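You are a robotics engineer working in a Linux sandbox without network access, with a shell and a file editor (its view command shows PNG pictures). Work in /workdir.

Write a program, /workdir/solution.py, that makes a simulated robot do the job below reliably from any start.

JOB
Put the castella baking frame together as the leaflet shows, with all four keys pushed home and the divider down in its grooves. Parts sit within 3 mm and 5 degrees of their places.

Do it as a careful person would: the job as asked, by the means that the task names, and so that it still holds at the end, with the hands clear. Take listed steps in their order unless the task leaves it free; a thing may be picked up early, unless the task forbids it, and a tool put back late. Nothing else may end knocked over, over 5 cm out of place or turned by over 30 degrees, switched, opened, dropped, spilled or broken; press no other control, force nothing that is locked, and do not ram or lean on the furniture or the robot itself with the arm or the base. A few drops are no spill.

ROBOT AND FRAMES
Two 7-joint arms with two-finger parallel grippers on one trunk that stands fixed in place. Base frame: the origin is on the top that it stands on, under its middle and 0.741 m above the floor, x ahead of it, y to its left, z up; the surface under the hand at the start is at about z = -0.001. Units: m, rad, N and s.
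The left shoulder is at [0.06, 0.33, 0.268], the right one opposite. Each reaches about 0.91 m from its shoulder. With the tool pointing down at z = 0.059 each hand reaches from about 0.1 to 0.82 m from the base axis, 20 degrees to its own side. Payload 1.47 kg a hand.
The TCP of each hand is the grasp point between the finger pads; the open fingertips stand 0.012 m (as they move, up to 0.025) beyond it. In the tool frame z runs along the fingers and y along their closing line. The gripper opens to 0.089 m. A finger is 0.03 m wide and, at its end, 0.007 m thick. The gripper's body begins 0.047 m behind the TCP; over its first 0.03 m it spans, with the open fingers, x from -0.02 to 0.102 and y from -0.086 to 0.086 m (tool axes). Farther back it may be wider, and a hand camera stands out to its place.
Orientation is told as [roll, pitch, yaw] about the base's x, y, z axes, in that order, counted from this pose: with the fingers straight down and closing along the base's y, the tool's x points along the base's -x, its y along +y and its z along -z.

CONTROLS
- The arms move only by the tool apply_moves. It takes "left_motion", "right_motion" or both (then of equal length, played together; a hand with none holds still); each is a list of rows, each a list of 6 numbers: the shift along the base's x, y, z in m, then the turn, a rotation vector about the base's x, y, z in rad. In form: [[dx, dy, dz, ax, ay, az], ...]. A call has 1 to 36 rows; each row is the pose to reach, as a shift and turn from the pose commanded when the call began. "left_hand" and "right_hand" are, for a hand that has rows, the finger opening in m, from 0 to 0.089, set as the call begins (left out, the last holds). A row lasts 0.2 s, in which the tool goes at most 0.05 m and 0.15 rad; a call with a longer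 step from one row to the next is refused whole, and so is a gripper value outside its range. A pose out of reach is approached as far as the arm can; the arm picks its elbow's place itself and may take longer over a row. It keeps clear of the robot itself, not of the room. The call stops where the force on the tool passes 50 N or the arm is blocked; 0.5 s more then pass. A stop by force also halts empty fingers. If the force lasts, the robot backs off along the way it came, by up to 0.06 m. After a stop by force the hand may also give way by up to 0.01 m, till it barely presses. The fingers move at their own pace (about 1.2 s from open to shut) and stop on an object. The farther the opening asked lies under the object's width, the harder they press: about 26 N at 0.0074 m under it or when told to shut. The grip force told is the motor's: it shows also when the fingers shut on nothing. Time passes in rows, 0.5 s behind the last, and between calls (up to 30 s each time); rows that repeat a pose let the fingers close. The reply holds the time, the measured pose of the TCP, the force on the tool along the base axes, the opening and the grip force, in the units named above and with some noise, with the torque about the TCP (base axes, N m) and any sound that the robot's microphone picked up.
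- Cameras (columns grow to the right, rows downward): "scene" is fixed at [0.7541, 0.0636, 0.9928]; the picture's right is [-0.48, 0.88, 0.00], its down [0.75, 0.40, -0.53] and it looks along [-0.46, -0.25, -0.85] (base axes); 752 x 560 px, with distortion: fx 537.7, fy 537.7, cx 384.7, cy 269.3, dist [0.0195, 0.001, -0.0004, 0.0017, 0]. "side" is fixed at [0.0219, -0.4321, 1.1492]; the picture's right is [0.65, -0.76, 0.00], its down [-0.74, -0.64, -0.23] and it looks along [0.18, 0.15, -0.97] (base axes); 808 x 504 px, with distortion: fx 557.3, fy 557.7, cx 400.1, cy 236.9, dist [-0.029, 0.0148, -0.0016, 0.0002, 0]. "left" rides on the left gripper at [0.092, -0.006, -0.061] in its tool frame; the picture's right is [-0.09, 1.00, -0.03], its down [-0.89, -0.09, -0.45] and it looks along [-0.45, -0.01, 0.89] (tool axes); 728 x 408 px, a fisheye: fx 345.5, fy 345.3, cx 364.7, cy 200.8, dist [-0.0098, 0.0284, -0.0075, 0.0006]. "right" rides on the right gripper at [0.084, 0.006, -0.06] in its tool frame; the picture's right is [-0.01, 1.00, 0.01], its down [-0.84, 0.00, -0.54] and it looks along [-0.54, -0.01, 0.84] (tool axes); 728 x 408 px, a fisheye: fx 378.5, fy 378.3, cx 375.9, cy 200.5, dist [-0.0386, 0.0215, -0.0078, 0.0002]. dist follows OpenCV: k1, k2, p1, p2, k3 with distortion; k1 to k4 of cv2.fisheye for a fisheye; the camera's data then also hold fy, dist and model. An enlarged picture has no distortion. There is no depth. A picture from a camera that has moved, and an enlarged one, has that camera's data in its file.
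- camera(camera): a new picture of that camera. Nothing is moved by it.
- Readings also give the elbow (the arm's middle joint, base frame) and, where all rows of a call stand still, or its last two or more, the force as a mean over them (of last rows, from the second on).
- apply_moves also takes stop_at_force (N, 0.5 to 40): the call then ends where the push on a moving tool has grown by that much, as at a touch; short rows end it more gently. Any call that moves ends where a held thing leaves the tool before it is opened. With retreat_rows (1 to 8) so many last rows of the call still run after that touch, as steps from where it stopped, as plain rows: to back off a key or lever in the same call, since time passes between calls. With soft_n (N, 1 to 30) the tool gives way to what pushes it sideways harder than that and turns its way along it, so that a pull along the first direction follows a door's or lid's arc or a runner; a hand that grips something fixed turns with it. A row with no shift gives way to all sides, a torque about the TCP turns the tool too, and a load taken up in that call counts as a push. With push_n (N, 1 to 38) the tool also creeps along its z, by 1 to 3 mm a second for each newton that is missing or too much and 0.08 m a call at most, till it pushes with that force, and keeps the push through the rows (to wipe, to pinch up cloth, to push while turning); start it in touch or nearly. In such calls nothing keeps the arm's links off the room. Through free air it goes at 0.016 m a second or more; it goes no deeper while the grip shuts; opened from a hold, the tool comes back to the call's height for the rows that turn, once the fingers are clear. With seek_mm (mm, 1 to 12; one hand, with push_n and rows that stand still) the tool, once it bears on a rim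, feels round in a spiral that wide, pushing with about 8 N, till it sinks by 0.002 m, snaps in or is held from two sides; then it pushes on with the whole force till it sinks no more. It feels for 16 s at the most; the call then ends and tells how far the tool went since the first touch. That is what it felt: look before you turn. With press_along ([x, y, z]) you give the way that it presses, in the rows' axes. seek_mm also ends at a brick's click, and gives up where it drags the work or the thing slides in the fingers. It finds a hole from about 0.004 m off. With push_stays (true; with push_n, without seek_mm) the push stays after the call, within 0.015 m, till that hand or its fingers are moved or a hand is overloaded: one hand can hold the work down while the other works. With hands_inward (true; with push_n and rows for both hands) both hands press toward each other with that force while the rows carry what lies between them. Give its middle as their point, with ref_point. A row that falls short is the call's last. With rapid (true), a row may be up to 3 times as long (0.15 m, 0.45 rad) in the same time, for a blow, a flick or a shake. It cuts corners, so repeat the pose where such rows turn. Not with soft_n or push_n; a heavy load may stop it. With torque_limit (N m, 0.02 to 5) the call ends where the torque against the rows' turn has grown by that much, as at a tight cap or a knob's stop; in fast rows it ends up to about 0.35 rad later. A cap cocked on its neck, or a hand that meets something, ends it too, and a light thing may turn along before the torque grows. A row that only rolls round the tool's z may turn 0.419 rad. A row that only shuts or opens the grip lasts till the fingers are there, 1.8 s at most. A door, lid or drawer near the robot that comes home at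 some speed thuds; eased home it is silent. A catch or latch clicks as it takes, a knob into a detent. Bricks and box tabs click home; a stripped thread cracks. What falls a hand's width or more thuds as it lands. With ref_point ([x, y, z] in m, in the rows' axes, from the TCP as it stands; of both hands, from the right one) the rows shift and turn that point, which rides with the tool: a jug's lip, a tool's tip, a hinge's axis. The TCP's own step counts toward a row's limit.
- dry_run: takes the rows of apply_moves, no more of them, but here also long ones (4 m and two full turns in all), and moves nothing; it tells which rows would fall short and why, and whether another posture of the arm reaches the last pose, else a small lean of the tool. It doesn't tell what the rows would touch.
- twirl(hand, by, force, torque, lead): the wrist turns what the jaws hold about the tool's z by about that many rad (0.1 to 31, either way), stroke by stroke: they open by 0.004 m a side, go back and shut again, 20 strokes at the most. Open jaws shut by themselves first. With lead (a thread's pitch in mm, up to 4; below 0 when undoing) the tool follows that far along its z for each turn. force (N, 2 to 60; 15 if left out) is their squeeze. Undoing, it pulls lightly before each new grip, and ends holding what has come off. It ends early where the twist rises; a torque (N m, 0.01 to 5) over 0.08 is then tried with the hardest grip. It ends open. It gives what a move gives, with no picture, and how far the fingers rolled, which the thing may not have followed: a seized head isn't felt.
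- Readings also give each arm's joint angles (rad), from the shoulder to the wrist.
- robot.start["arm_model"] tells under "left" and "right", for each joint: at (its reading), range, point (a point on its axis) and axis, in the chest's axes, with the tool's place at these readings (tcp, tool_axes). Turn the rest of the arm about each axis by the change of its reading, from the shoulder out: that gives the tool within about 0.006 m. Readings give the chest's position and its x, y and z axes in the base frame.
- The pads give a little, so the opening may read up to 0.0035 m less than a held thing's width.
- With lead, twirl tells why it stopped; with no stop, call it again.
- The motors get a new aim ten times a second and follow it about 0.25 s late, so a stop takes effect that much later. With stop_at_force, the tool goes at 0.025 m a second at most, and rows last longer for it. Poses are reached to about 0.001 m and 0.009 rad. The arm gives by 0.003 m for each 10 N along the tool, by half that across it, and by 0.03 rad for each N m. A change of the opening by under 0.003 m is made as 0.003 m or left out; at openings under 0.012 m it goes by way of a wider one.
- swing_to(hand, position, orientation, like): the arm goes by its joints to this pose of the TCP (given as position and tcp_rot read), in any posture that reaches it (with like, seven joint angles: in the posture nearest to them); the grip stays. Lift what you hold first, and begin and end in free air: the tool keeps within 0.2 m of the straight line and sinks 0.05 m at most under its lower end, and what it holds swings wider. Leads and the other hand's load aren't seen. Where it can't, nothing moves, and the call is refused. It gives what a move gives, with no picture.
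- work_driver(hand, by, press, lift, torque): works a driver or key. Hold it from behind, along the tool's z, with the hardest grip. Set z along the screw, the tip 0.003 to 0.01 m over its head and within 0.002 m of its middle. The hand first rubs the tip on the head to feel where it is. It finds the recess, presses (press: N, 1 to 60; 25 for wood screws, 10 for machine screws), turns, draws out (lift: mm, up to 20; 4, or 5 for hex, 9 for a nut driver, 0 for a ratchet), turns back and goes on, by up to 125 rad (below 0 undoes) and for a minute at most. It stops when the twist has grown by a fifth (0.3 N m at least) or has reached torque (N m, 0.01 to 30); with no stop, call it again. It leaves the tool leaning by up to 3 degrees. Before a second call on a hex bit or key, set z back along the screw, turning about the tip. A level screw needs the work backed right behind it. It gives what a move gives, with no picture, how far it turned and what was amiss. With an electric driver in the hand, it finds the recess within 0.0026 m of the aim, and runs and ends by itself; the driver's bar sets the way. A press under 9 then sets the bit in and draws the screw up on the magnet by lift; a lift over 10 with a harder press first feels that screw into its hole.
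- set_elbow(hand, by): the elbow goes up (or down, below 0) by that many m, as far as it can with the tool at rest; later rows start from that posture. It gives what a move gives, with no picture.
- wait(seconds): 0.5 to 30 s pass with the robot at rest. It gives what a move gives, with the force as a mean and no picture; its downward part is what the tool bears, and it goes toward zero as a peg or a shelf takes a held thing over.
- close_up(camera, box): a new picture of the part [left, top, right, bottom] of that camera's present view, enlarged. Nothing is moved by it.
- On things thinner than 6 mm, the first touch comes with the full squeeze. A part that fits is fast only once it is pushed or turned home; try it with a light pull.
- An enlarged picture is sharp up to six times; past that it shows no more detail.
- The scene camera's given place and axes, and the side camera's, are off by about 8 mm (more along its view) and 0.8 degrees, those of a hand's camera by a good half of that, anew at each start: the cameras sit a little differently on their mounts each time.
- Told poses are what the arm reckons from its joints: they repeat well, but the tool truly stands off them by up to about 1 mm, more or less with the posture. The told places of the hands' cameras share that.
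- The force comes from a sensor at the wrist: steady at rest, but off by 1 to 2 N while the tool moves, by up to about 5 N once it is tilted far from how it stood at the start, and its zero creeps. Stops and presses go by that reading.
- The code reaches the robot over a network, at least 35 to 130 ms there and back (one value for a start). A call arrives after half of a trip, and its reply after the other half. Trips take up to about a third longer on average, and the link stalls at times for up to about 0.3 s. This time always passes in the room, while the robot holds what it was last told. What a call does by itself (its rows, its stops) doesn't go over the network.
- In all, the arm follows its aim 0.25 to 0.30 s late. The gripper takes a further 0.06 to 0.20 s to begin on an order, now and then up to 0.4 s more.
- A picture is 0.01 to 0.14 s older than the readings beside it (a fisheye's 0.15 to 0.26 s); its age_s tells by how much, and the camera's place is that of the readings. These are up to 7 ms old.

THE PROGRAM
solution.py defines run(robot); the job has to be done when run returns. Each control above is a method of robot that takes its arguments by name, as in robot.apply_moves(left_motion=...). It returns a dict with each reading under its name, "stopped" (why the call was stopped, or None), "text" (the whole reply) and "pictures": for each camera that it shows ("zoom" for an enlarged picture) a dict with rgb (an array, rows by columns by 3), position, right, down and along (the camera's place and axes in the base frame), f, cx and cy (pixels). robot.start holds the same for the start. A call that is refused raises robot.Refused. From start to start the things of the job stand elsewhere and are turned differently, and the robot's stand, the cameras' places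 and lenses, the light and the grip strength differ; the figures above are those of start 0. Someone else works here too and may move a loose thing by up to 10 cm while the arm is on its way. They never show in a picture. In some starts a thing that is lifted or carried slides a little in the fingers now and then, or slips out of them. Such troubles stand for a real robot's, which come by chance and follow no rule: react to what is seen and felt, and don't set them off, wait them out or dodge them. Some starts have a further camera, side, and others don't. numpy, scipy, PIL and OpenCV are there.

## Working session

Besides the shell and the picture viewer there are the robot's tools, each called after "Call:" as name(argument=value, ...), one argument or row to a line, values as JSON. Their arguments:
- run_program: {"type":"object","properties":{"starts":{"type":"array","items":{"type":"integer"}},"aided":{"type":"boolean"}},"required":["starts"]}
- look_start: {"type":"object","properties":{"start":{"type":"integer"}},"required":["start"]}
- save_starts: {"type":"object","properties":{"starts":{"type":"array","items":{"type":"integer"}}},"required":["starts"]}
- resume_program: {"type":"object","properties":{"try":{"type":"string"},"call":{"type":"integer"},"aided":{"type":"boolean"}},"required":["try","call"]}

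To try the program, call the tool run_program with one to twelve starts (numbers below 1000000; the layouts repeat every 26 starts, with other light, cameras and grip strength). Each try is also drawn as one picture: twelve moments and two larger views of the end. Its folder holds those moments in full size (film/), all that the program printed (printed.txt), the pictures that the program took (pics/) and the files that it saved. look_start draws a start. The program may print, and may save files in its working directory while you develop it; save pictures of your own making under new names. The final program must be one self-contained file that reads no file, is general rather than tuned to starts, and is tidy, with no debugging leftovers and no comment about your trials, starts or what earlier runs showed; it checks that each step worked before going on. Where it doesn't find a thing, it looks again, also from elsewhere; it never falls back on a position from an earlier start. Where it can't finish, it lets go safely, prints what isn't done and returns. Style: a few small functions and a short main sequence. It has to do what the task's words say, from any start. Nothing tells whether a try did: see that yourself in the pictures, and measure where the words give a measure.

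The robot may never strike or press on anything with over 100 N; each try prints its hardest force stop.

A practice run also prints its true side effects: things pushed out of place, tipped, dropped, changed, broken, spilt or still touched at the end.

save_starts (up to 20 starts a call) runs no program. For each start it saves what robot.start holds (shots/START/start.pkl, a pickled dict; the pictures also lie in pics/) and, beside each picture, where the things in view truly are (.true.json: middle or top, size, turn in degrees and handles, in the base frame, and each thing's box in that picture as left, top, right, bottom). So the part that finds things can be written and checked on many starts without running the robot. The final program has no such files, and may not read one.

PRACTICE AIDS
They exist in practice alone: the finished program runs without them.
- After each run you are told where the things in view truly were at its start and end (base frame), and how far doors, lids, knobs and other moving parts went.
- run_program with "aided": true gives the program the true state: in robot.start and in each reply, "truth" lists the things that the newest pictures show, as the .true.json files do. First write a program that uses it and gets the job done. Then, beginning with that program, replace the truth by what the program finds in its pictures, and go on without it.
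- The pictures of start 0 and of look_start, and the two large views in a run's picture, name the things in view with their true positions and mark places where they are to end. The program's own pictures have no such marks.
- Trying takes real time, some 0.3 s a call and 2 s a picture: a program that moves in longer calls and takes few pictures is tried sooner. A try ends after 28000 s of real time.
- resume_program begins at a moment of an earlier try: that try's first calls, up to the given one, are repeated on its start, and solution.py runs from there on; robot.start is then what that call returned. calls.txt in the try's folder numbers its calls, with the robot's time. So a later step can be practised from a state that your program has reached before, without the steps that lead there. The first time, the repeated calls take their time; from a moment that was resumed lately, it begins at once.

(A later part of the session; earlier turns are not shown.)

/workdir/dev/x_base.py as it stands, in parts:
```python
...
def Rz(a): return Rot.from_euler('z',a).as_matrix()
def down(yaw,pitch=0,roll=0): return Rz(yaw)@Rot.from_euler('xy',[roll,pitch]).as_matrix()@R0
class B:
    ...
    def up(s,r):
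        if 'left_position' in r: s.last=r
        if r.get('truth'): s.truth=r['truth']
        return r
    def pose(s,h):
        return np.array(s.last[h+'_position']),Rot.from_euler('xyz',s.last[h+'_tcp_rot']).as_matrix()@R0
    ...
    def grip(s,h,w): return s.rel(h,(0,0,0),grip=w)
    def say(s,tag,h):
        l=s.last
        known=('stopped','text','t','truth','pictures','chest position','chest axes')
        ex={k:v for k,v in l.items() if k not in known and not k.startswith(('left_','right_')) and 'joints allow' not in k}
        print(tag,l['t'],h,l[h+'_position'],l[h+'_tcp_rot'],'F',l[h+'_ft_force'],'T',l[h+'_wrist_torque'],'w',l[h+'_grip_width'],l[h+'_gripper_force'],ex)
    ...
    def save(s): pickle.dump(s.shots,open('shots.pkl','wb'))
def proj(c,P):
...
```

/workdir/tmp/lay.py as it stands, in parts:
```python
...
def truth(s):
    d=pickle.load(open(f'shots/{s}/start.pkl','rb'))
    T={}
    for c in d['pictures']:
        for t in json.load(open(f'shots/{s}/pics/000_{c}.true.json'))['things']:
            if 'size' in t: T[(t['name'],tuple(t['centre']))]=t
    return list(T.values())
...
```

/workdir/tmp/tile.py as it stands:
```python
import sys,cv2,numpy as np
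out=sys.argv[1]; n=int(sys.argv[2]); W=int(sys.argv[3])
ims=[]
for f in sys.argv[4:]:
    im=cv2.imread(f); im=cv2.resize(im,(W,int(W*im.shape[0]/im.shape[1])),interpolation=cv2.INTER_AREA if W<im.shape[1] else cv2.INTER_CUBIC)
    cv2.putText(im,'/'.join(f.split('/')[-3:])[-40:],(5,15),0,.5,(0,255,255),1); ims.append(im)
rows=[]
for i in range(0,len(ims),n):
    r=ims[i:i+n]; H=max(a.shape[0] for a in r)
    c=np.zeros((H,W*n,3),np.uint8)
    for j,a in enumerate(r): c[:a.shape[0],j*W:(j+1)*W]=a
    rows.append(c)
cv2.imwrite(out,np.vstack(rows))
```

View /workdir/tmp/a.jpg

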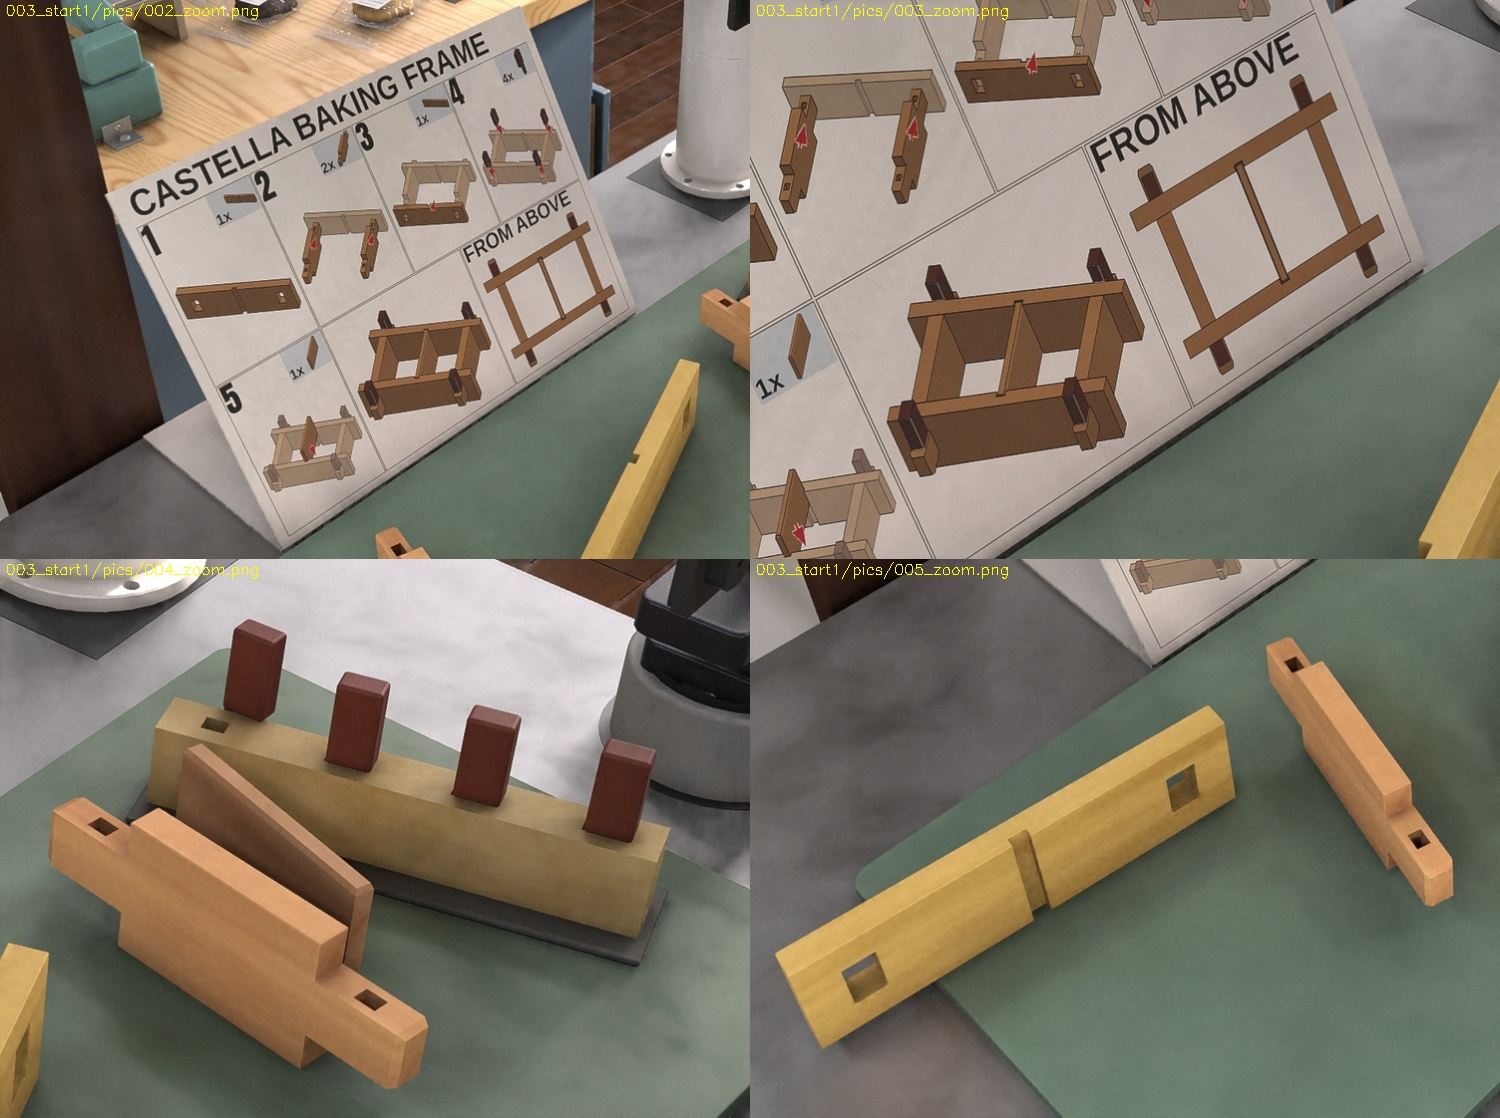

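```bash
cd /workdir/runs/004_start19/pics; python3 /workdir/tmp/tile.py /workdir/tmp/a.jpg 4 480 003*.png 017*.png 030*.png 033*.png 004*.png 009*.png 018*.png 019*.png 026*.png 034*.png 039*.png 042*.png 043*.png 046*.png 022*.png 013*.png
```

```text
(no output)
```

View /workdir/tmp/a.jpg

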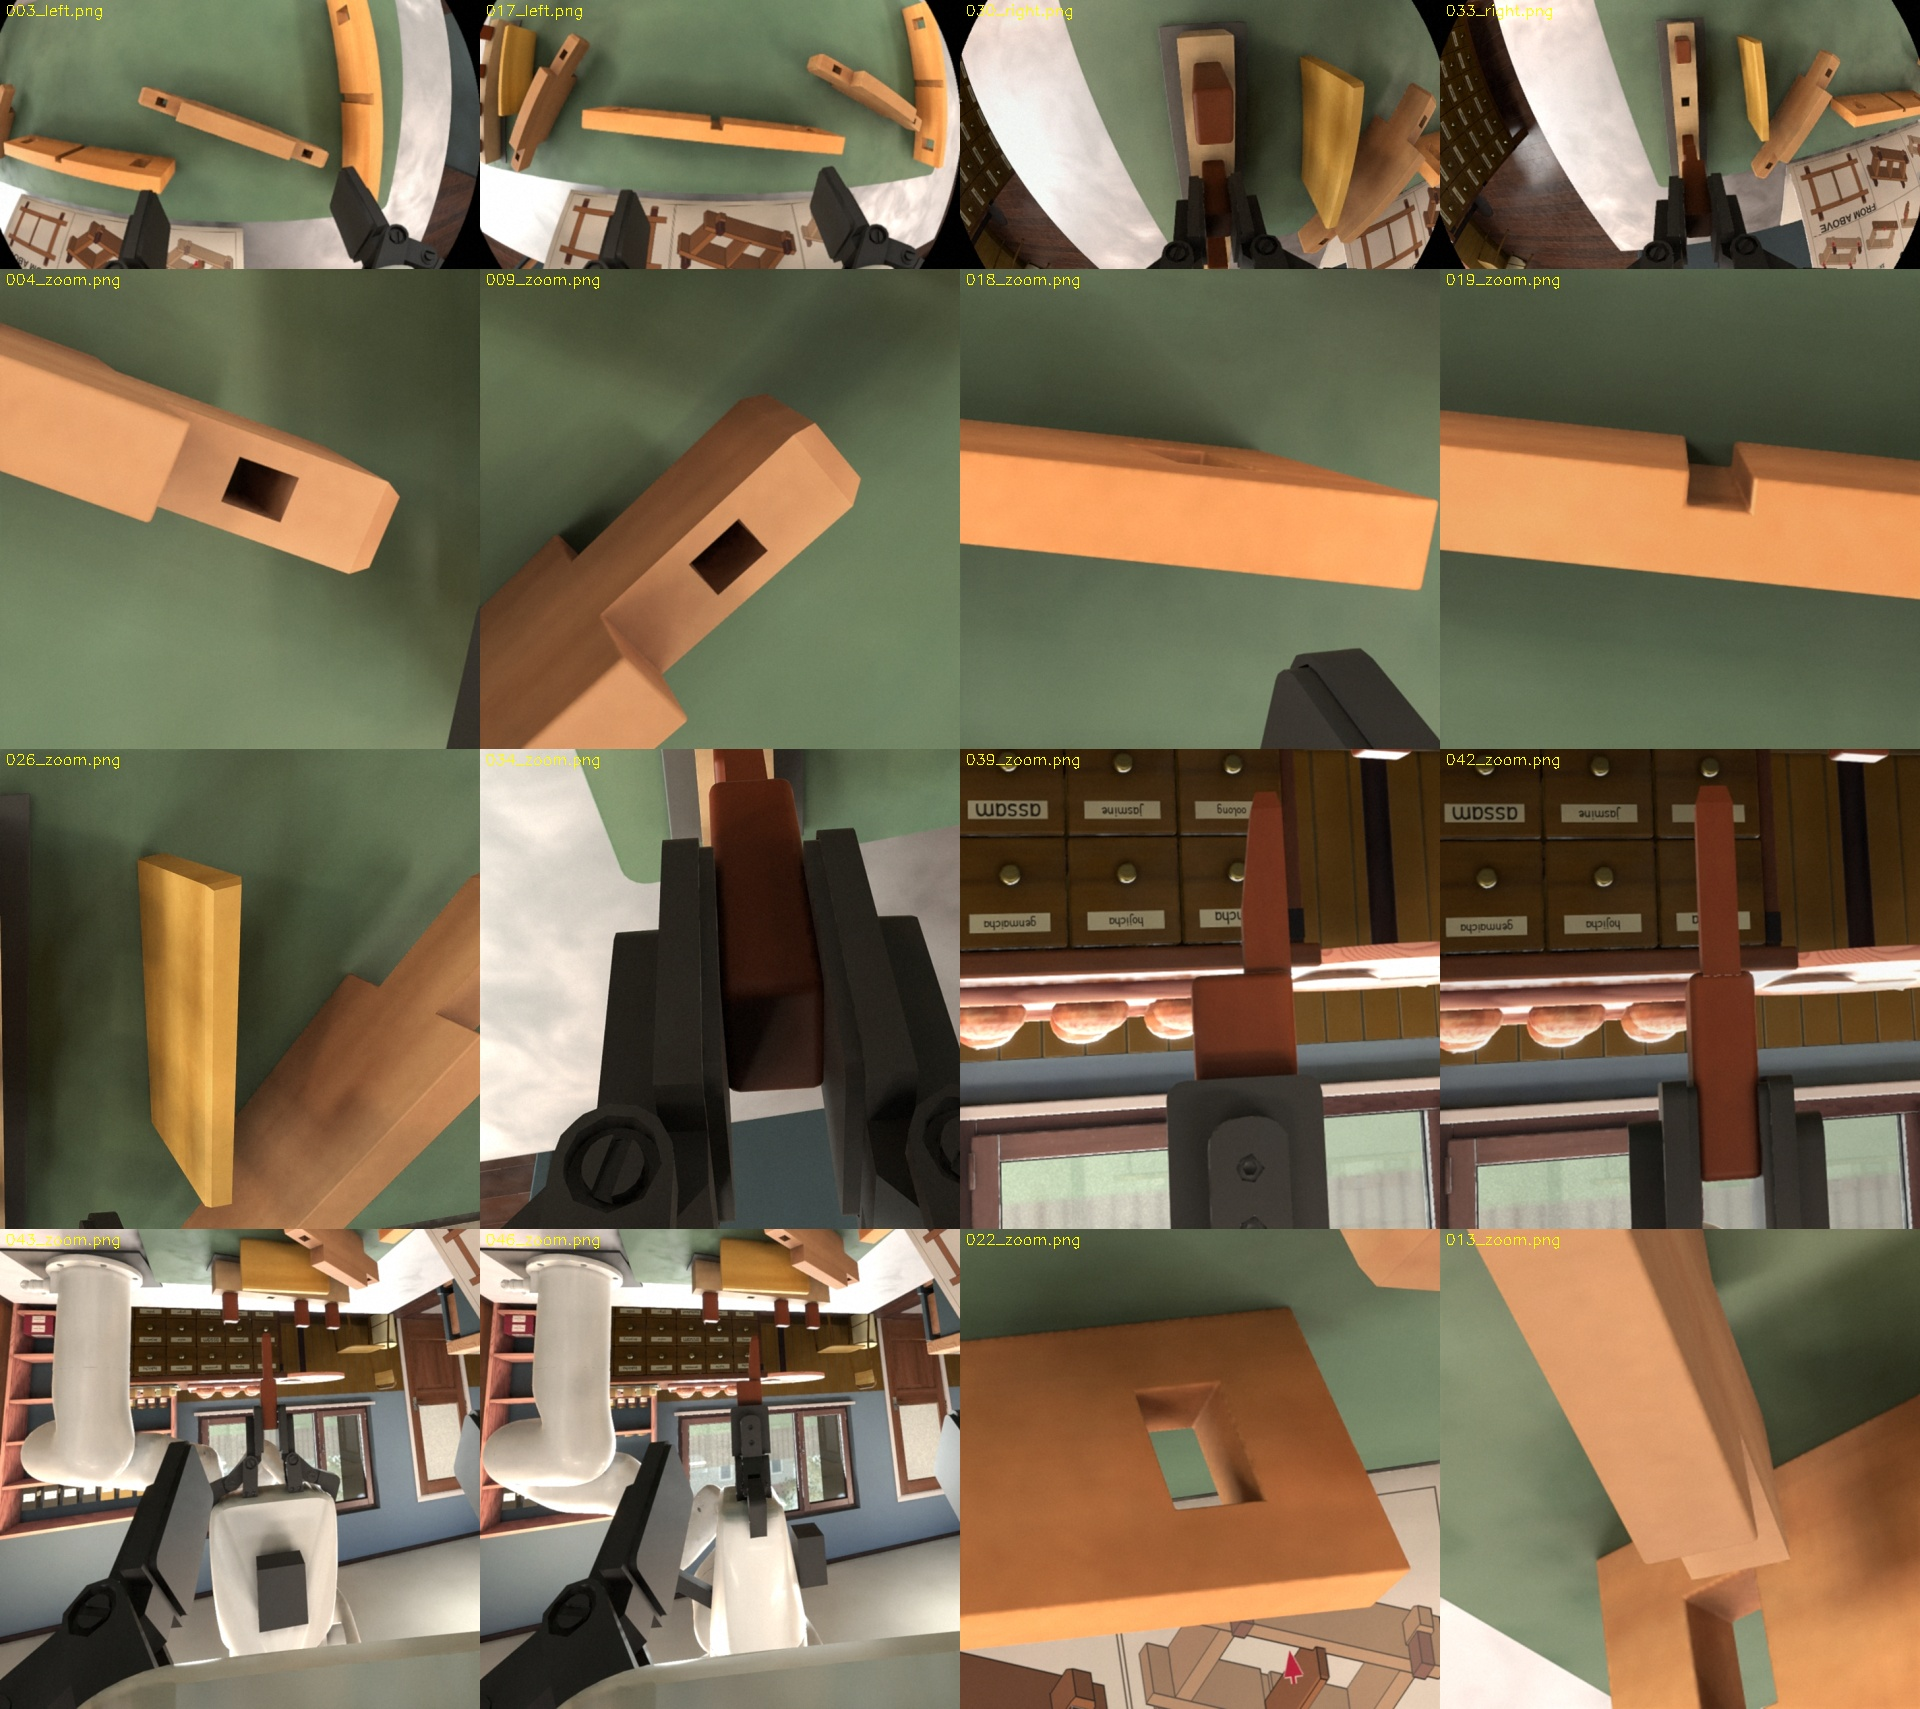

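Call:
save_starts(
  starts=[26,27,28,53,79,1001,20020,300007],
)

```text
shots/26: start.pkl, pics/000_scene.true.json, pics/000_right.true.json, pics/000_left.true.json, pics/000_side.true.json
shots/27: start.pkl, pics/000_scene.true.json, pics/000_right.true.json, pics/000_left.true.json, pics/000_side.true.json
shots/28: start.pkl, pics/000_scene.true.json, pics/000_right.true.json, pics/000_left.true.json, pics/000_side.true.json
shots/53: start.pkl, pics/000_scene.true.json, pics/000_right.true.json, pics/000_left.true.json, pics/000_side.true.json
shots/79: start.pkl, pics/000_scene.true.json, pics/000_right.true.json, pics/000_left.true.json, pics/000_side.true.json
shots/1001: start.pkl, pics/000_scene.true.json, pics/000_right.true.json, pics/000_left.true.json, pics/000_side.true.json
shots/20020: start.pkl, pics/000_scene.true.json, pics/000_right.true.json, pics/000_left.true.json, pics/000_side.true.json
shots/300007: start.pkl, pics/000_scene.true.json, pics/000_right.true.json, pics/000_left.true.json, pics/000_side.true.json
```

```bash
cd /workdir; python3 - <<'E'
import sys,pickle; sys.path.insert(0,'tmp')
from lay import *
for s in (1,27,53):
    d=pickle.load(open(f'shots/{s}/start.pkl','rb'))
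    print(s,[(c,p['rgb'].shape,p['f'],p['model']) for c,p in d['pictures'].items()],d['left_position'],d['pictures']['scene']['position'])
    print([(t['name'][:5],t['centre'],t['yaw'],max(t['size'])) for t in sorted(truth(s),key=lambda t:(t['name'],t['centre']))])
for s in list(range(26))+[26,28,79,1001,20020,300007]:
    d=pickle.load(open(f'shots/{s}/start.pkl','rb'))
    T=truth(s); g=lambda n:[t for t in T if t['name']==n]
    b=g('green prep board')[0]; a=np.radians(b['yaw']); R=np.array([[np.cos(a),np.sin(a)],[-np.sin(a),np.cos(a)]])
    f=lambda n:[((R@(np.array(t['centre'][:2])-b['centre'][:2])).round(3).tolist(),(t['yaw']-b['yaw']+180)%360-180) for t in g(n)]
    print(s,f('leaflet'),f('key holder'),[k[1] for k in f('frame key')],[(c[:2],int(p['f'])) for c,p in d['pictures'].items()],d['pictures'].get('side',{}).get('position'))
E
python3 - <<'E'
import cv2
im=cv2.imread('/workdir/runs/004_start19/pics/003_left.png')[110:270,200:520]
cv2.imwrite('/workdir/tmp/a.png',cv2.resize(im,None,fx=3,fy=3,interpolation=cv2.INTER_NEAREST))
E
```

```text
1 [('scene', (560, 752, 3), 716.9, 'radial'), ('right', (408, 728, 3), 354.7, 'fisheye'), ('left', (408, 728, 3), 357.0, 'fisheye'), ('side', (504, 808, 3), 517.5, 'radial')] [0.3857, 0.0676, 0.3291] [1.1621 0.3965 0.8105]
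[('frame', [0.172, 0.025, 0.059], 15.0, 0.081), ('frame', [0.188, -0.03, 0.059], 15.0, 0.081), ('frame', [0.2, -0.142, 0.059], 2.0, 0.081), ('frame', [0.203, -0.085, 0.059], 15.0, 0.081), ('green', [0.537, -0.056, 0.006], 178.0, 0.865), ('key h', [0.196, -0.061, 0.035], 15.0, 0.234), ('leafl', [0.527, -0.336, 0.133], 178.0, 0.42), ('loaf ', [0.282, -0.075, 0.045], 162.0, 0.116), ('long ', [0.539, -0.056, 0.045], -160.0, 0.252), ('long ', [0.904, -0.153, 0.045], -9.0, 0.252), ('short', [0.327, -0.065, 0.045], -8.0, 0.197), ('short', [0.734, -0.07, 0.045], -17.0, 0.197)]
27 [('scene', (560, 752, 3), 742.6, 'radial'), ('right', (408, 728, 3), 377.2, 'fisheye'), ('left', (408, 728, 3), 351.7, 'fisheye'), ('side', (504, 808, 3), 679.4, 'radial')] [0.3788, 0.0984, 0.2955] [1.5775 0.4555 0.8683]
[('frame', [0.172, 0.025, 0.059], 15.0, 0.081), ('frame', [0.188, -0.03, 0.059], 15.0, 0.081), ('frame', [0.2, -0.142, 0.059], 2.0, 0.081), ('frame', [0.203, -0.085, 0.059], 15.0, 0.081), ('green', [0.537, -0.056, 0.006], 178.0, 0.865), ('key h', [0.196, -0.061, 0.035], 15.0, 0.234), ('leafl', [0.527, -0.336, 0.133], 178.0, 0.42), ('loaf ', [0.282, -0.075, 0.045], 162.0, 0.116), ('long ', [0.539, -0.056, 0.045], -160.0, 0.252), ('long ', [0.904, -0.153, 0.045], -9.0, 0.252), ('short', [0.327, -0.065, 0.045], -8.0, 0.197), ('short', [0.734, -0.07, 0.045], -17.0, 0.197)]
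53 [('scene', (560, 752, 3), 754.6, 'radial'), ('right', (408, 728, 3), 344.3, 'fisheye'), ('left', (408, 728, 3), 385.8, 'fisheye'), ('side', (504, 808, 3), 482.5, 'radial')] [0.3814, 0.0895, 0.2932] [1.2536 0.3714 0.728 ]
[('frame', [0.172, 0.025, 0.059], 15.0, 0.081), ('frame', [0.188, -0.03, 0.059], 15.0, 0.081), ('frame', [0.2, -0.142, 0.059], 2.0, 0.081), ('frame', [0.203, -0.085, 0.059], 15.0, 0.081), ('green', [0.537, -0.056, 0.006], 178.0, 0.865), ('key h', [0.196, -0.061, 0.035], 15.0, 0.234), ('leafl', [0.527, -0.336, 0.133], 178.0, 0.42), ('loaf ', [0.282, -0.075, 0.045], 162.0, 0.116), ('long ', [0.539, -0.056, 0.045], -160.0, 0.252), ('long ', [0.904, -0.153, 0.045], -9.0, 0.252), ('short', [0.327, -0.065, 0.045], -8.0, 0.197), ('short', [0.734, -0.07, 0.045], -17.0, 0.197)]
0 [] [([0.365, 0.017], 5.0)] [5.0, 5.0, 5.0, 5.0] [('sc', 537), ('ri', 378), ('le', 345), ('si', 557)] [ 0.0219 -0.4321  1.1492]
1 [([0.0, 0.28], 0.0)] [([0.341, 0.017], -163.0)] [-176.0, -163.0, -163.0, -163.0] [('sc', 716), ('ri', 354), ('le', 357), ('si', 517)] [0.3203 0.2003 1.0656]
2 [([-0.002, 0.28], 0.0)] [([0.354, 0.031], 177.0)] [176.0, 177.0, 177.0, 167.0] [('sc', 625), ('ri', 344), ('le', 356), ('si', 679)] [0.4517 0.2907 1.0594]
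3 [([-0.002, 0.28], 0.0)] [([0.347, 0.044], 177.0)] [177.0, 177.0, 177.0, 177.0] [('sc', 586), ('ri', 378), ('le', 349), ('si', 664)] [-0.0184  0.2829  1.074 ]
4 [([0.001, 0.28], 0.0)] [([0.334, 0.015], -168.0)] [-168.0, -168.0, -168.0, -168.0] [('sc', 700), ('ri', 365), ('le', 363), ('si', 672)] [0.3794 0.4411 1.3348]
5 [([-0.017, 0.284], -1.0)] [([0.334, 0.036], -180.0)] [-177.0, -180.0, -180.0, -180.0] [('sc', 652), ('ri', 335), ('le', 358), ('si', 472)] [0.5899 0.0431 1.0719]
6 [([-0.0, 0.281], 0.0)] [] [174.0, 174.0, 174.0, 169.0] [('sc', 765), ('ri', 376), ('le', 339), ('si', 570)] [0.2612 0.296  1.0621]
7 [([0.04, 0.284], -2.0)] [] [173.0, 173.0, 173.0, 173.0] [('sc', 624), ('ri', 351), ('le', 344), ('si', 485)] [0.3613 0.0984 1.0294]
8 [([0.002, 0.28], 0.0)] [([0.368, 0.036], 173.0)] [163.0, 174.0, 173.0, 177.0] [('sc', 638), ('ri', 380), ('le', 343), ('si', 418)] [ 0.3485 -0.0289  1.058 ]
9 [([-0.004, 0.28], 0.0)] [([0.357, 0.045], -161.0)] [-154.0, -161.0, -161.0, -161.0] [('sc', 766), ('ri', 352), ('le', 367), ('si', 672)] [0.3293 0.5027 1.424 ]
10 [([0.015, 0.281], 0.0)] [([0.342, 0.023], -173.0)] [-173.0, -173.0, -173.0, -173.0] [('sc', 765), ('ri', 355), ('le', 375), ('si', 430)] [ 0.6758 -0.1095  1.0909]
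11 [([0.002, 0.28], 0.0)] [([0.362, 0.03], 178.0)] [-180.0, 178.0, 178.0, 178.0] [('sc', 623), ('ri', 363), ('le', 351), ('si', 422)] [ 0.5528 -0.1192  1.0705]
12 [([-0.001, 0.28], 0.0)] [([0.339, 0.04], -162.0)] [-162.0, -162.0, -162.0, -162.0] [('sc', 721), ('ri', 355), ('le', 356), ('si', 666)] [0.3405 0.2662 1.037 ]
13 [([-0.0, 0.279], 0.0)] [([0.361, 0.036], 170.0)] [170.0, 170.0, 170.0, 170.0] [('sc', 788), ('ri', 372), ('le', 335), ('si', 646)] [0.1971 0.3782 1.3519]
14 [([-0.0, 0.279], 0.0)] [([0.352, 0.035], -170.0)] [-170.0, -170.0, -170.0, -170.0] [('sc', 666), ('ri', 375), ('le', 336), ('si', 652)] [0.1383 0.6768 0.5219]
15 [([0.003, 0.28], 0.0)] [([0.349, 0.025], 2.0)] [2.0, 2.0, 2.0, 2.0] [('sc', 577), ('ri', 378), ('le', 334), ('si', 686)] [0.1794 0.4311 1.3782]
16 [([-0.028, 0.281], 0.0)] [([0.325, 0.043], -175.0)] [177.0, 176.0, -168.0, -175.0] [('sc', 550), ('ri', 357), ('le', 366), ('si', 478)] [0.27   0.1113 1.0307]
17 [([-0.001, 0.279], 0.0)] [([0.368, 0.038], 8.0)] [8.0, 8.0, 8.0, 8.0] [('sc', 663), ('ri', 373), ('le', 373), ('si', 546)] [0.2789 0.3208 1.0803]
18 [([0.002, 0.279], 0.0)] [([0.368, 0.027], -169.0)] [-169.0, -169.0, -169.0, -169.0] [('sc', 646), ('ri', 377), ('le', 351), ('si', 421)] [0.3977 0.2049 1.1219]
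19 [([-0.002, 0.279], 0.0)] [([0.363, 0.035], 171.0)] [171.0, 171.0, 171.0, 171.0] [('sc', 701), ('ri', 350), ('le', 364), ('si', 700)] [-0.066  -0.1546  1.3507]
20 [([-0.002, 0.28], 0.0)] [([0.333, 0.051], 164.0)] [164.0, 170.0, 164.0, 164.0] [('sc', 648), ('ri', 361), ('le', 363), ('si', 666)] [-0.0125 -0.0766  1.0334]
21 [([0.0, 0.28], 0.0)] [([0.357, 0.017], 162.0)] [162.0, 157.0, 162.0, 162.0] [('sc', 715), ('ri', 327), ('le', 372), ('si', 421)] [0.6107 0.0635 1.1376]
22 [([-0.002, 0.28], 0.0)] [([0.337, 0.028], 177.0)] [177.0, -179.0, 177.0, -171.0] [('sc', 571), ('ri', 336), ('le', 372), ('si', 679)] [-0.1372 -0.054   1.3516]
23 [([-0.002, 0.28], 0.0)] [([0.351, 0.027], -176.0)] [-178.0, -176.0, -176.0, -176.0] [('sc', 765), ('ri', 371), ('le', 347), ('si', 666)] [ 0.1273 -0.8678  0.4532]
24 [([0.018, 0.282], 0.0)] [([0.363, 0.011], -161.0)] [-161.0, -161.0, -161.0, -161.0] [('sc', 742), ('ri', 351), ('le', 363), ('si', 447)] [ 0.7147 -0.1305  1.0973]
25 [([0.001, 0.28], 0.0)] [([0.351, 0.045], 13.0)] [13.0, 13.0, 13.0, 13.0] [('sc', 603), ('ri', 355), ('le', 356), ('si', 672)] [0.0678 0.1783 1.1098]
26 [([0.036, 0.281], -2.0)] [([0.365, 0.017], 5.0)] [5.0, 5.0, 5.0, 5.0] [('sc', 678), ('ri', 351), ('le', 361), ('si', 679)] [ 0.0189 -0.1292  1.1515]
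28 [([-0.001, 0.279], 0.0)] [([0.354, 0.031], 177.0)] [176.0, 177.0, 177.0, 167.0] [('sc', 597), ('ri', 382), ('le', 353), ('si', 659)] [0.4329 0.352  1.0384]
79 [([0.0, 0.279], 0.0)] [([0.341, 0.016], -163.0)] [-176.0, -163.0, -163.0, -163.0] [('sc', 664), ('ri', 324), ('le', 359), ('si', 636)] [0.3855 0.2126 1.0727]
1001 [([-0.0, 0.279], 0.0)] [([0.361, 0.036], 170.0)] [170.0, 170.0, 170.0, 170.0] [('sc', 571), ('ri', 360), ('le', 337), ('si', 393)] [0.5375 0.1618 1.0579]
20020 [([0.036, 0.281], -2.0)] [([0.365, 0.017], 5.0)] [5.0, 5.0, 5.0, 5.0] [('sc', 765), ('ri', 342), ('le', 356), ('si', 655)] [0.0981 0.0195 1.0779]
300007 [([-0.002, 0.279], 0.0)] [([0.363, 0.035], 171.0)] [171.0, 171.0, 171.0, 171.0] [('sc', 617), ('ri', 363), ('le', 345), ('si', 445)] [0.3462 0.2535 1.0614]
```

View /workdir/tmp/a.png

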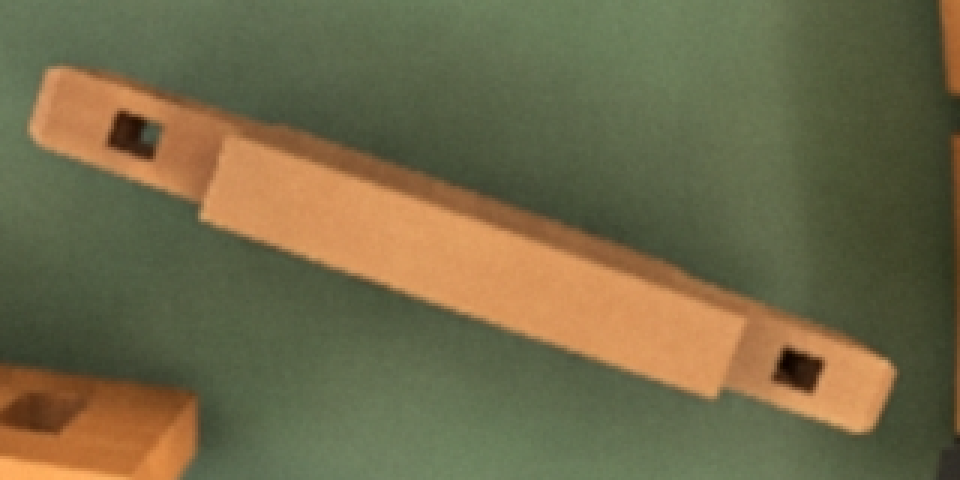

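```bash
cd /workdir; cat > tmp/measure.py <<'E'
import sys,pickle; sys.path.insert(0,'dev')
from x_base import *
from scipy.optimize import least_squares
S=pickle.load(open('runs/004_start19/shots.pkl','rb'))
V=[s for s in S[:15]]
def loop(P): P=np.array(P,float); return [(P[i],P[(i+1)%len(P)]) for i in range(len(P))]
def prism(A,B): return loop(A)+loop(B)+[(np.array(a,float),np.array(b,float)) for a,b in zip(A,B)]
def long_(d):
    l,t,h,gw,gd,mx,mw,mh=[d[k] for k in 'l t h gw gd mx mw mh'.split()]; sg=d['sg']; mz=d['mz']
    o=[(-l,-t),(l,-t),(l,t),(gw,t),(gw,t-gd),(-gw,t-gd),(-gw,t),(-l,t)]
    E=prism([(x,sg*y,-h) for x,y in o],[(x,sg*y,h) for x,y in o])
    for s in(1,-1):
        o=[(s*mx-mw,mz-mh),(s*mx+mw,mz-mh),(s*mx+mw,mz+mh),(s*mx-mw,mz+mh)]
        E+=prism([(x,-t,z) for x,z in o],[(x,t,z) for x,z in o])
    B=[((-gw,-t*sg,-h),(gw,sg*(t-gd),h))]
    for s in(1,-1): B+=[((s*gw,-t,-h),(s*(mx-mw),t,h)),((s*(mx+mw),-t,-h),(s*l,t,h)),((s*gw,-t,mz+mh),(s*l,t,h)),((s*gw,-t,-h),(s*l,t,mz-mh))]
    return np.array(E),np.sort(np.array(B),1)
def short_(d):
    b,t,h,e,th,cl,cy,cz,h0,h1,hw,tz=[d[k] for k in 'b ts hs e th cl cy cz h0 h1 hw tz'.split()]
    c=e-cl
    o=[(b,h),(b,tz+th),(c,tz+th),(c,tz-th),(b,tz-th),(b,-h)]; o=o+[(-x,z) for x,z in o[::-1]]
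    E=prism([(x,-t,z) for x,z in o],[(x,t,z) for x,z in o]); B=[((-b,-t,-h),(b,t,h))]
    q=[(1,1),(1,-1),(-1,-1),(-1,1)]
    for s in(1,-1):
        E+=prism([(s*c,y*t,tz+z*th) for y,z in q],[(s*e,y*(t-cy),tz+z*(th-cz)) for y,z in q])[4:]
        E+=loop([(s*h0,hw,tz+th),(s*h1,hw,tz+th),(s*h1,-hw,tz+th),(s*h0,-hw,tz+th)])
        B+=[((s*b,-t,tz-th),(s*c,t,tz+th))]+[((s*b,-t+cy*k,tz-th+cz*k),(s*(c+cl*k),t-cy*k,tz+th-cz*k)) for k in(.33,.66,1)]
    return np.array(E),np.sort(np.array(B),1)
s=0.98
D=dict(l=132,t=9,h=35,gw=5.5,gd=6,mx=99,mw=9.5,mh=15.5,b=55,ts=9,hs=35,e=103,th=15,cl=4,cy=2.5,cz=2.5,h0=72.5,h1=83,hw=4.5,mz=0,tz=0)
D={k:v*s/1000 for k,v in D.items()}; names=list(D)
x0=np.r_[list(D.values()),0.448,0.044,np.radians(78),0.432,0.247,np.radians(64),0.042,np.zeros(6),0,0,np.zeros(30),0.414,0.391,np.pi,.4,-.166,np.radians(136)]
n=len(D)
def parts(x):
    d=dict(zip(names,x),sg=1); p=x[n:]
    return [(long_(d),np.r_[p[0:2],p[6]],Rz(p[2])),(short_(d),np.r_[p[3:5],p[6]],Rz(p[5])),(long_(d),np.r_[p[-6:-4],p[6]],Rz(p[-4])),(short_(d),np.r_[p[-3:-1],p[6]],Rz(p[-1]))]
def cam(x,i):
    v=dict(V[i]); R=np.array([v['right'],v['down'],v['along']]).T; m=x[n+7:n+13]+x[n+15+6*(i//3):n+21+6*(i//3)]
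    v['position']=v['position']+R@m[:3]; R=R@Rot.from_rotvec(m[3:]).as_matrix(); v['right'],v['down'],v['along']=R.T
    v['cx']+=x[n+13]*1000; v['cy']+=x[n+14]*1000
    return v
def world(x): return np.concatenate([E@R.T+c for (E,B),c,R in parts(x)])
def match(x,rng,use):
    W=world(x); PP=parts(x); out=[]
    for i in use:
        v=cam(x,i); z='model' not in v
        im=cv2.GaussianBlur(v['rgb'].astype(np.float32),(0,0),1.0 if z else .6); H,Wd=im.shape[:2]
        L=np.linalg.norm(W[:,1]-W[:,0],axis=1); k=np.maximum(2,(L/(.0015 if z else .004)).astype(int))
        ei=np.repeat(np.arange(len(W)),k); f=np.concatenate([(np.arange(j)+1)/(j+1) for j in k])
        P=W[ei,0]+(W[ei,1]-W[ei,0])*f[:,None]; ok=np.ones(len(P),bool)
        for (E,B),c,R in PP:
            o=(P-c)@R; dd=(v['position']-P)@R; dd/=np.linalg.norm(dd,axis=1)[:,None]
            for b in B:
                t0=(b[0]+1e-5-o)/dd;t1=(b[1]-1e-5-o)/dd
                ok&=~(np.minimum(t0,t1).max(1).clip(0)<np.maximum(t0,t1).min(1))
        u=proj(v,P); t=proj(v,P+(W[ei,1]-W[ei,0])/L[ei,None]*1e-4)-u; t/=np.linalg.norm(t,axis=1)[:,None]; nn=np.c_[-t[:,1],t[:,0]]
        ok&=(u>8).all(1)&(u<[Wd-8,H-8 if z else H-150]).all(1)&((P-v['position'])@v['along']>0.02)
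        ei,f,u,nn=ei[ok],f[ok],u[ok],nn[ok]
        if not len(ei): continue
        r=rng*(2.5 if z else 1); o=np.arange(-r-1,r+1.01,.5); g=(u[:,None]+o[None,:,None]*nn[:,None]).astype(np.float32)
        pr=cv2.remap(im,g[...,0],g[...,1],cv2.INTER_CUBIC); G=np.linalg.norm(pr[:,2:]-pr[:,:-2],axis=2); o=o[1:-1]
        pk=(G[:,1:-1]>=G[:,2:])&(G[:,1:-1]>=G[:,:-2]); sc=pk*G[:,1:-1]*np.exp(-(o[1:-1]/r)**2); j=sc.argmax(1)+1; a=np.arange(len(j))
        off=o[j]+.25*(G[a,j-1]-G[a,j+1])/(G[a,j-1]-2*G[a,j]+G[a,j+1]-1e-9); ok=sc.max(1)>(4 if z else 8)
        out.append((i,ei[ok],f[ok],(u+off[:,None]*nn)[ok],nn[ok],z))
    return out
x=x0.copy()
nat=[0,3,6,9,12]
for it,(rng,use,dims) in enumerate([(14,nat,0),(10,nat,0),(6,nat,0),(4,nat,0),(4,nat,1),(3,nat,1),(5,range(15),1),(4,range(15),1),(3,range(15),1),(2,range(15),1),(1.5,range(15),1)]):
    M=match(x,rng,use)
    sig=np.r_[np.full(n,.003 if dims else 1e-6),np.full(7,.02),np.full(3,.01),np.full(3,.02),1e-3 if it>5 else 1e-6,1e-3 if it>5 else 1e-6,np.tile([4e-4]*3+[1e-3]*3,5)*.3,np.full(6,.02)]
    def res(y):
        W=world(y); r=[(y-x0)/sig*.3]
        for i,ei,f,q,nn,z in M: r.append(((proj(cam(y,i),W[ei,0]+(W[ei,1]-W[ei,0])*f[:,None])-q)*nn).sum(1))
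        return np.concatenate(r)
    o=least_squares(res,x,loss='cauchy',f_scale=rng/3,x_scale='jac',max_nfev=12); x=o.x
    print(it,len(o.fun),np.median(abs(o.fun)))
print({k:round(v*1000,2) for k,v in zip(names,x.tolist())}); sc=x[0]/.132
print({k:round(v*1000/sc,2) for k,v in zip(names,x.tolist())})
print(x[n:n+7],x[n+7:n+13],x[n+13:n+15]*1000); print(x[n+15:n+45].reshape(5,6)*1000)
ims=[]
for i,ei,f,q,nn,z in M:
    if i in(1,4,7,11,13,14):
        im=V[i]['rgb'][...,::-1].copy(); W=world(x)
        for p in proj(cam(x,i),W[ei,0]+(W[ei,1]-W[ei,0])*f[:,None]): cv2.circle(im,tuple(np.round(p).astype(int)),2,(255,0,0),-1)
        ims.append(cv2.resize(im,(450,450),interpolation=cv2.INTER_AREA))
cv2.imwrite('tmp/a.jpg',np.vstack([np.hstack(ims[:3]),np.hstack(ims[3:])]))
E
time python3 tmp/measure.py | sed 's/np.float64//g'
```

```text
0 3562 1.0501649737606953
1 3626 0.4395113470809323
2 3577 0.28758065328050625
3 3532 0.2609602260560876
4 3530 0.2086554030541862
5 3454 0.1986098459280239
6 6363 0.3928056774746919
7 6377 0.3694859670156845
8 6329 0.3588310011797782
9 6253 0.3304634279690988
10 6151 0.31451181391808286
{'l': 129.38, 't': 8.72, 'h': 34.07, 'gw': 5.44, 'gd': 5.68, 'mx': 97.26, 'mw': 9.5, 'mh': 15.37, 'b': 53.47, 'ts': 8.8, 'hs': 34.0, 'e': 100.75, 'th': 14.84, 'cl': 3.94, 'cy': 1.89, 'cz': 1.99, 'h0': 70.46, 'h1': 81.68, 'hw': 4.24, 'mz': -0.14, 'tz': 0.02}
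{'l': (132.0), 't': (8.9), 'h': (34.75), 'gw': (5.56), 'gd': (5.79), 'mx': (99.23), 'mw': (9.69), 'mh': (15.68), 'b': (54.55), 'ts': (8.98), 'hs': (34.68), 'e': (102.79), 'th': (15.14), 'cl': (4.02), 'cy': (1.92), 'cz': (2.03), 'h0': (71.88), 'h1': (83.33), 'hw': (4.33), 'mz': (-0.14), 'tz': (0.02)}
[0.4482 0.044  1.3534 0.4318 0.2473 1.1164 0.0436] [-0.0046  0.0035 -0.0015 -0.0023 -0.002   0.0022] [-0.5594 -0.3896]
[[-0.0291  0.0385  0.1009  0.2062  0.093  -1.0746]
 [ 0.0106 -0.1139  0.8884 -0.8204  0.2041  0.0523]
 [ 0.0265  0.6126 -0.1373  4.6396  0.1281  0.2844]
 [-0.1447 -1.6124 -1.0251  0.378  -1.3877 -0.518 ]
 [ 0.1145  0.0149  0.0074 -0.5559 -0.789   0.2041]]
real	0m12.200s
user	0m20.284s
sys	0m0.346s
```

View /workdir/tmp/a.jpg

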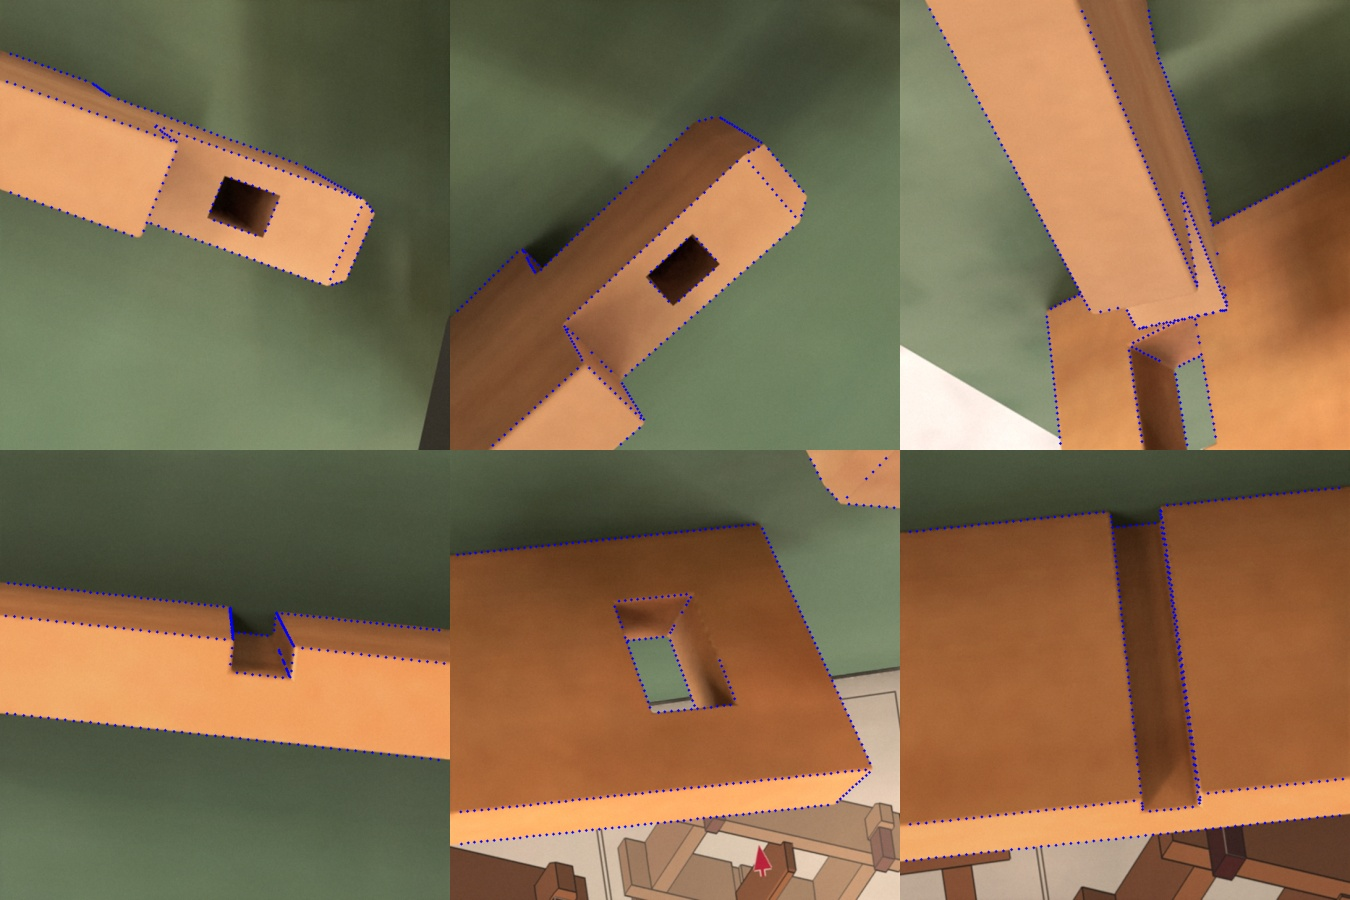

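```bash
cd /workdir; cat >> dev/x_base.py <<'E'
class C(B):
    """tracks the commanded pose"""
    def __init__(s,robot):
        super().__init__(robot); s.cmd={h:s.pose(h) for h in('left','right')}
    def go(s,h,p,R=None,grip=None,step=0.045,astep=0.14,hold=0,**kw):
        p0,Ra=s.cmd[h]; R=Ra if R is None else R
        return s.rel(h,np.array(p)-p0,Rot.from_matrix(R@Ra.T).as_rotvec(),grip,step,astep,hold,**kw)
    def rel(s,h,d,w=(0,0,0),*a,**kw):
        r=super().rel(h,d,w,*a,**kw); p0,Ra=s.cmd[h]
        s.cmd[h]=(p0+d,Rot.from_rotvec(w).as_matrix()@Ra)
        if r['stopped'] or 'push_n' in kw: s.cmd[h]=s.pose(h)
        return r
    def fine(s,h,p,R,n=3):
        s.go(h,p,R,hold=1); o=[]
        for i in range(n+1):
            q,Q=s.pose(h); e=p-q; w=Rot.from_matrix(R@Q.T).as_rotvec(); o.append(np.r_[e,w]*1000)
            if i==n or (abs(e).max()<2e-4 and abs(w).max()<.003): break
            s.rel(h,e,w*(abs(w)>.002),hold=1)
        print('fine',[a.round(1).tolist() for a in o])
    def tr(s,*names):
        s.up(s.r.camera(camera='side'))
        print('  truth',[(t['name'][:5],t['centre'],t['yaw'],t['tilt']) for t in s.truth if t['name'][:5] in names])
E
cat > dev/x2.py <<'E'
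def U(a): return np.array([np.cos(a),np.sin(a),0])
Z=np.array([0,0,1.])
def run(robot):
    b=C(robot); s=0.973; top=0.0765
    A=np.array([0.4482,0.044,top-0.012]); a=1.3534
    b.go('right',[0.35,-0.3,0.3],down(-.5))
    # long A to the site with the right hand: along x, groove to +y
    b.go('left',[0.35,0.4,0.3],down(1))
    b.go('right',A+Z*.1,down(a-np.pi),grip=0.04); b.fine('right',A,down(a-np.pi)); b.grip('right',0); b.say('gripA','right')
    b.rel('right',Z*.1,hold=3); b.say('liftA','right')
    A=np.array([0.33,-0.03,top-0.012])
    b.go('right',A+Z*.1,down(-np.pi+.001)); b.fine('right',A+Z*.004,down(-np.pi)); b.rel('right',-Z*.008,step=.001,stop_at_force=4); b.say('setA','right')
    b.grip('right',.04); b.tr('long ')
    b.rel('right',Z*.06)
    Rh=down(-np.pi,0.5); print(Rh[:,2])
    b.go('right',A+[-.03,0,0.06],Rh); b.fine('right',A+[-.03,0,0],Rh); b.grip('right',0); b.say('holdA','right'); b.tr('long ')
    S=np.array([0.4318,0.2473,top-.012]); a=1.1164
    b.go('left',S+Z*.1,down(a),grip=.04); b.fine('left',S,down(a)); b.grip('left',0); b.say('gripS','left'); b.cam('left')
    b.rel('left',Z*.1,hold=3); b.say('liftS','left')
    P=A+[.1*s,(.009+.1035)*s+.005,0]; R=down(np.pi/2)
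    for w in (np.pi/2,np.pi,1.5*np.pi): b.go('left',P+[0,.08,.1],down(w))
    R=down(w)
    b.go('left',P+Z*.1,R); b.fine('left',P,R); b.say('pre','left'); b.tr('long ','short'); b.cam('left'); b.cam('right'); b.cam('scene')
    for i in range(8):
        b.rel('left',[0,-.007,0],step=.003,hold=2); b.say('in','left'); print('   holder',b.last['right_ft_force'])
    b.tr('long ','short'); b.cam('scene')
    b.grip('left',.035); b.say('open','left')
    for d in ([-.01,0,0],[-.02,0,0],[-.04,0,0],[-.06,0,0],[-.1,0,0],[0,-.02,0],[0,-.04,0]):
        print(d,robot.dry_run(left_motion=[d+[0,0,0]])['text'])
    b.rel('left',Z*.1)
    b.save()
E
cat dev/x_base.py dev/x2.py > solution.py
```

```text
(no output)
```

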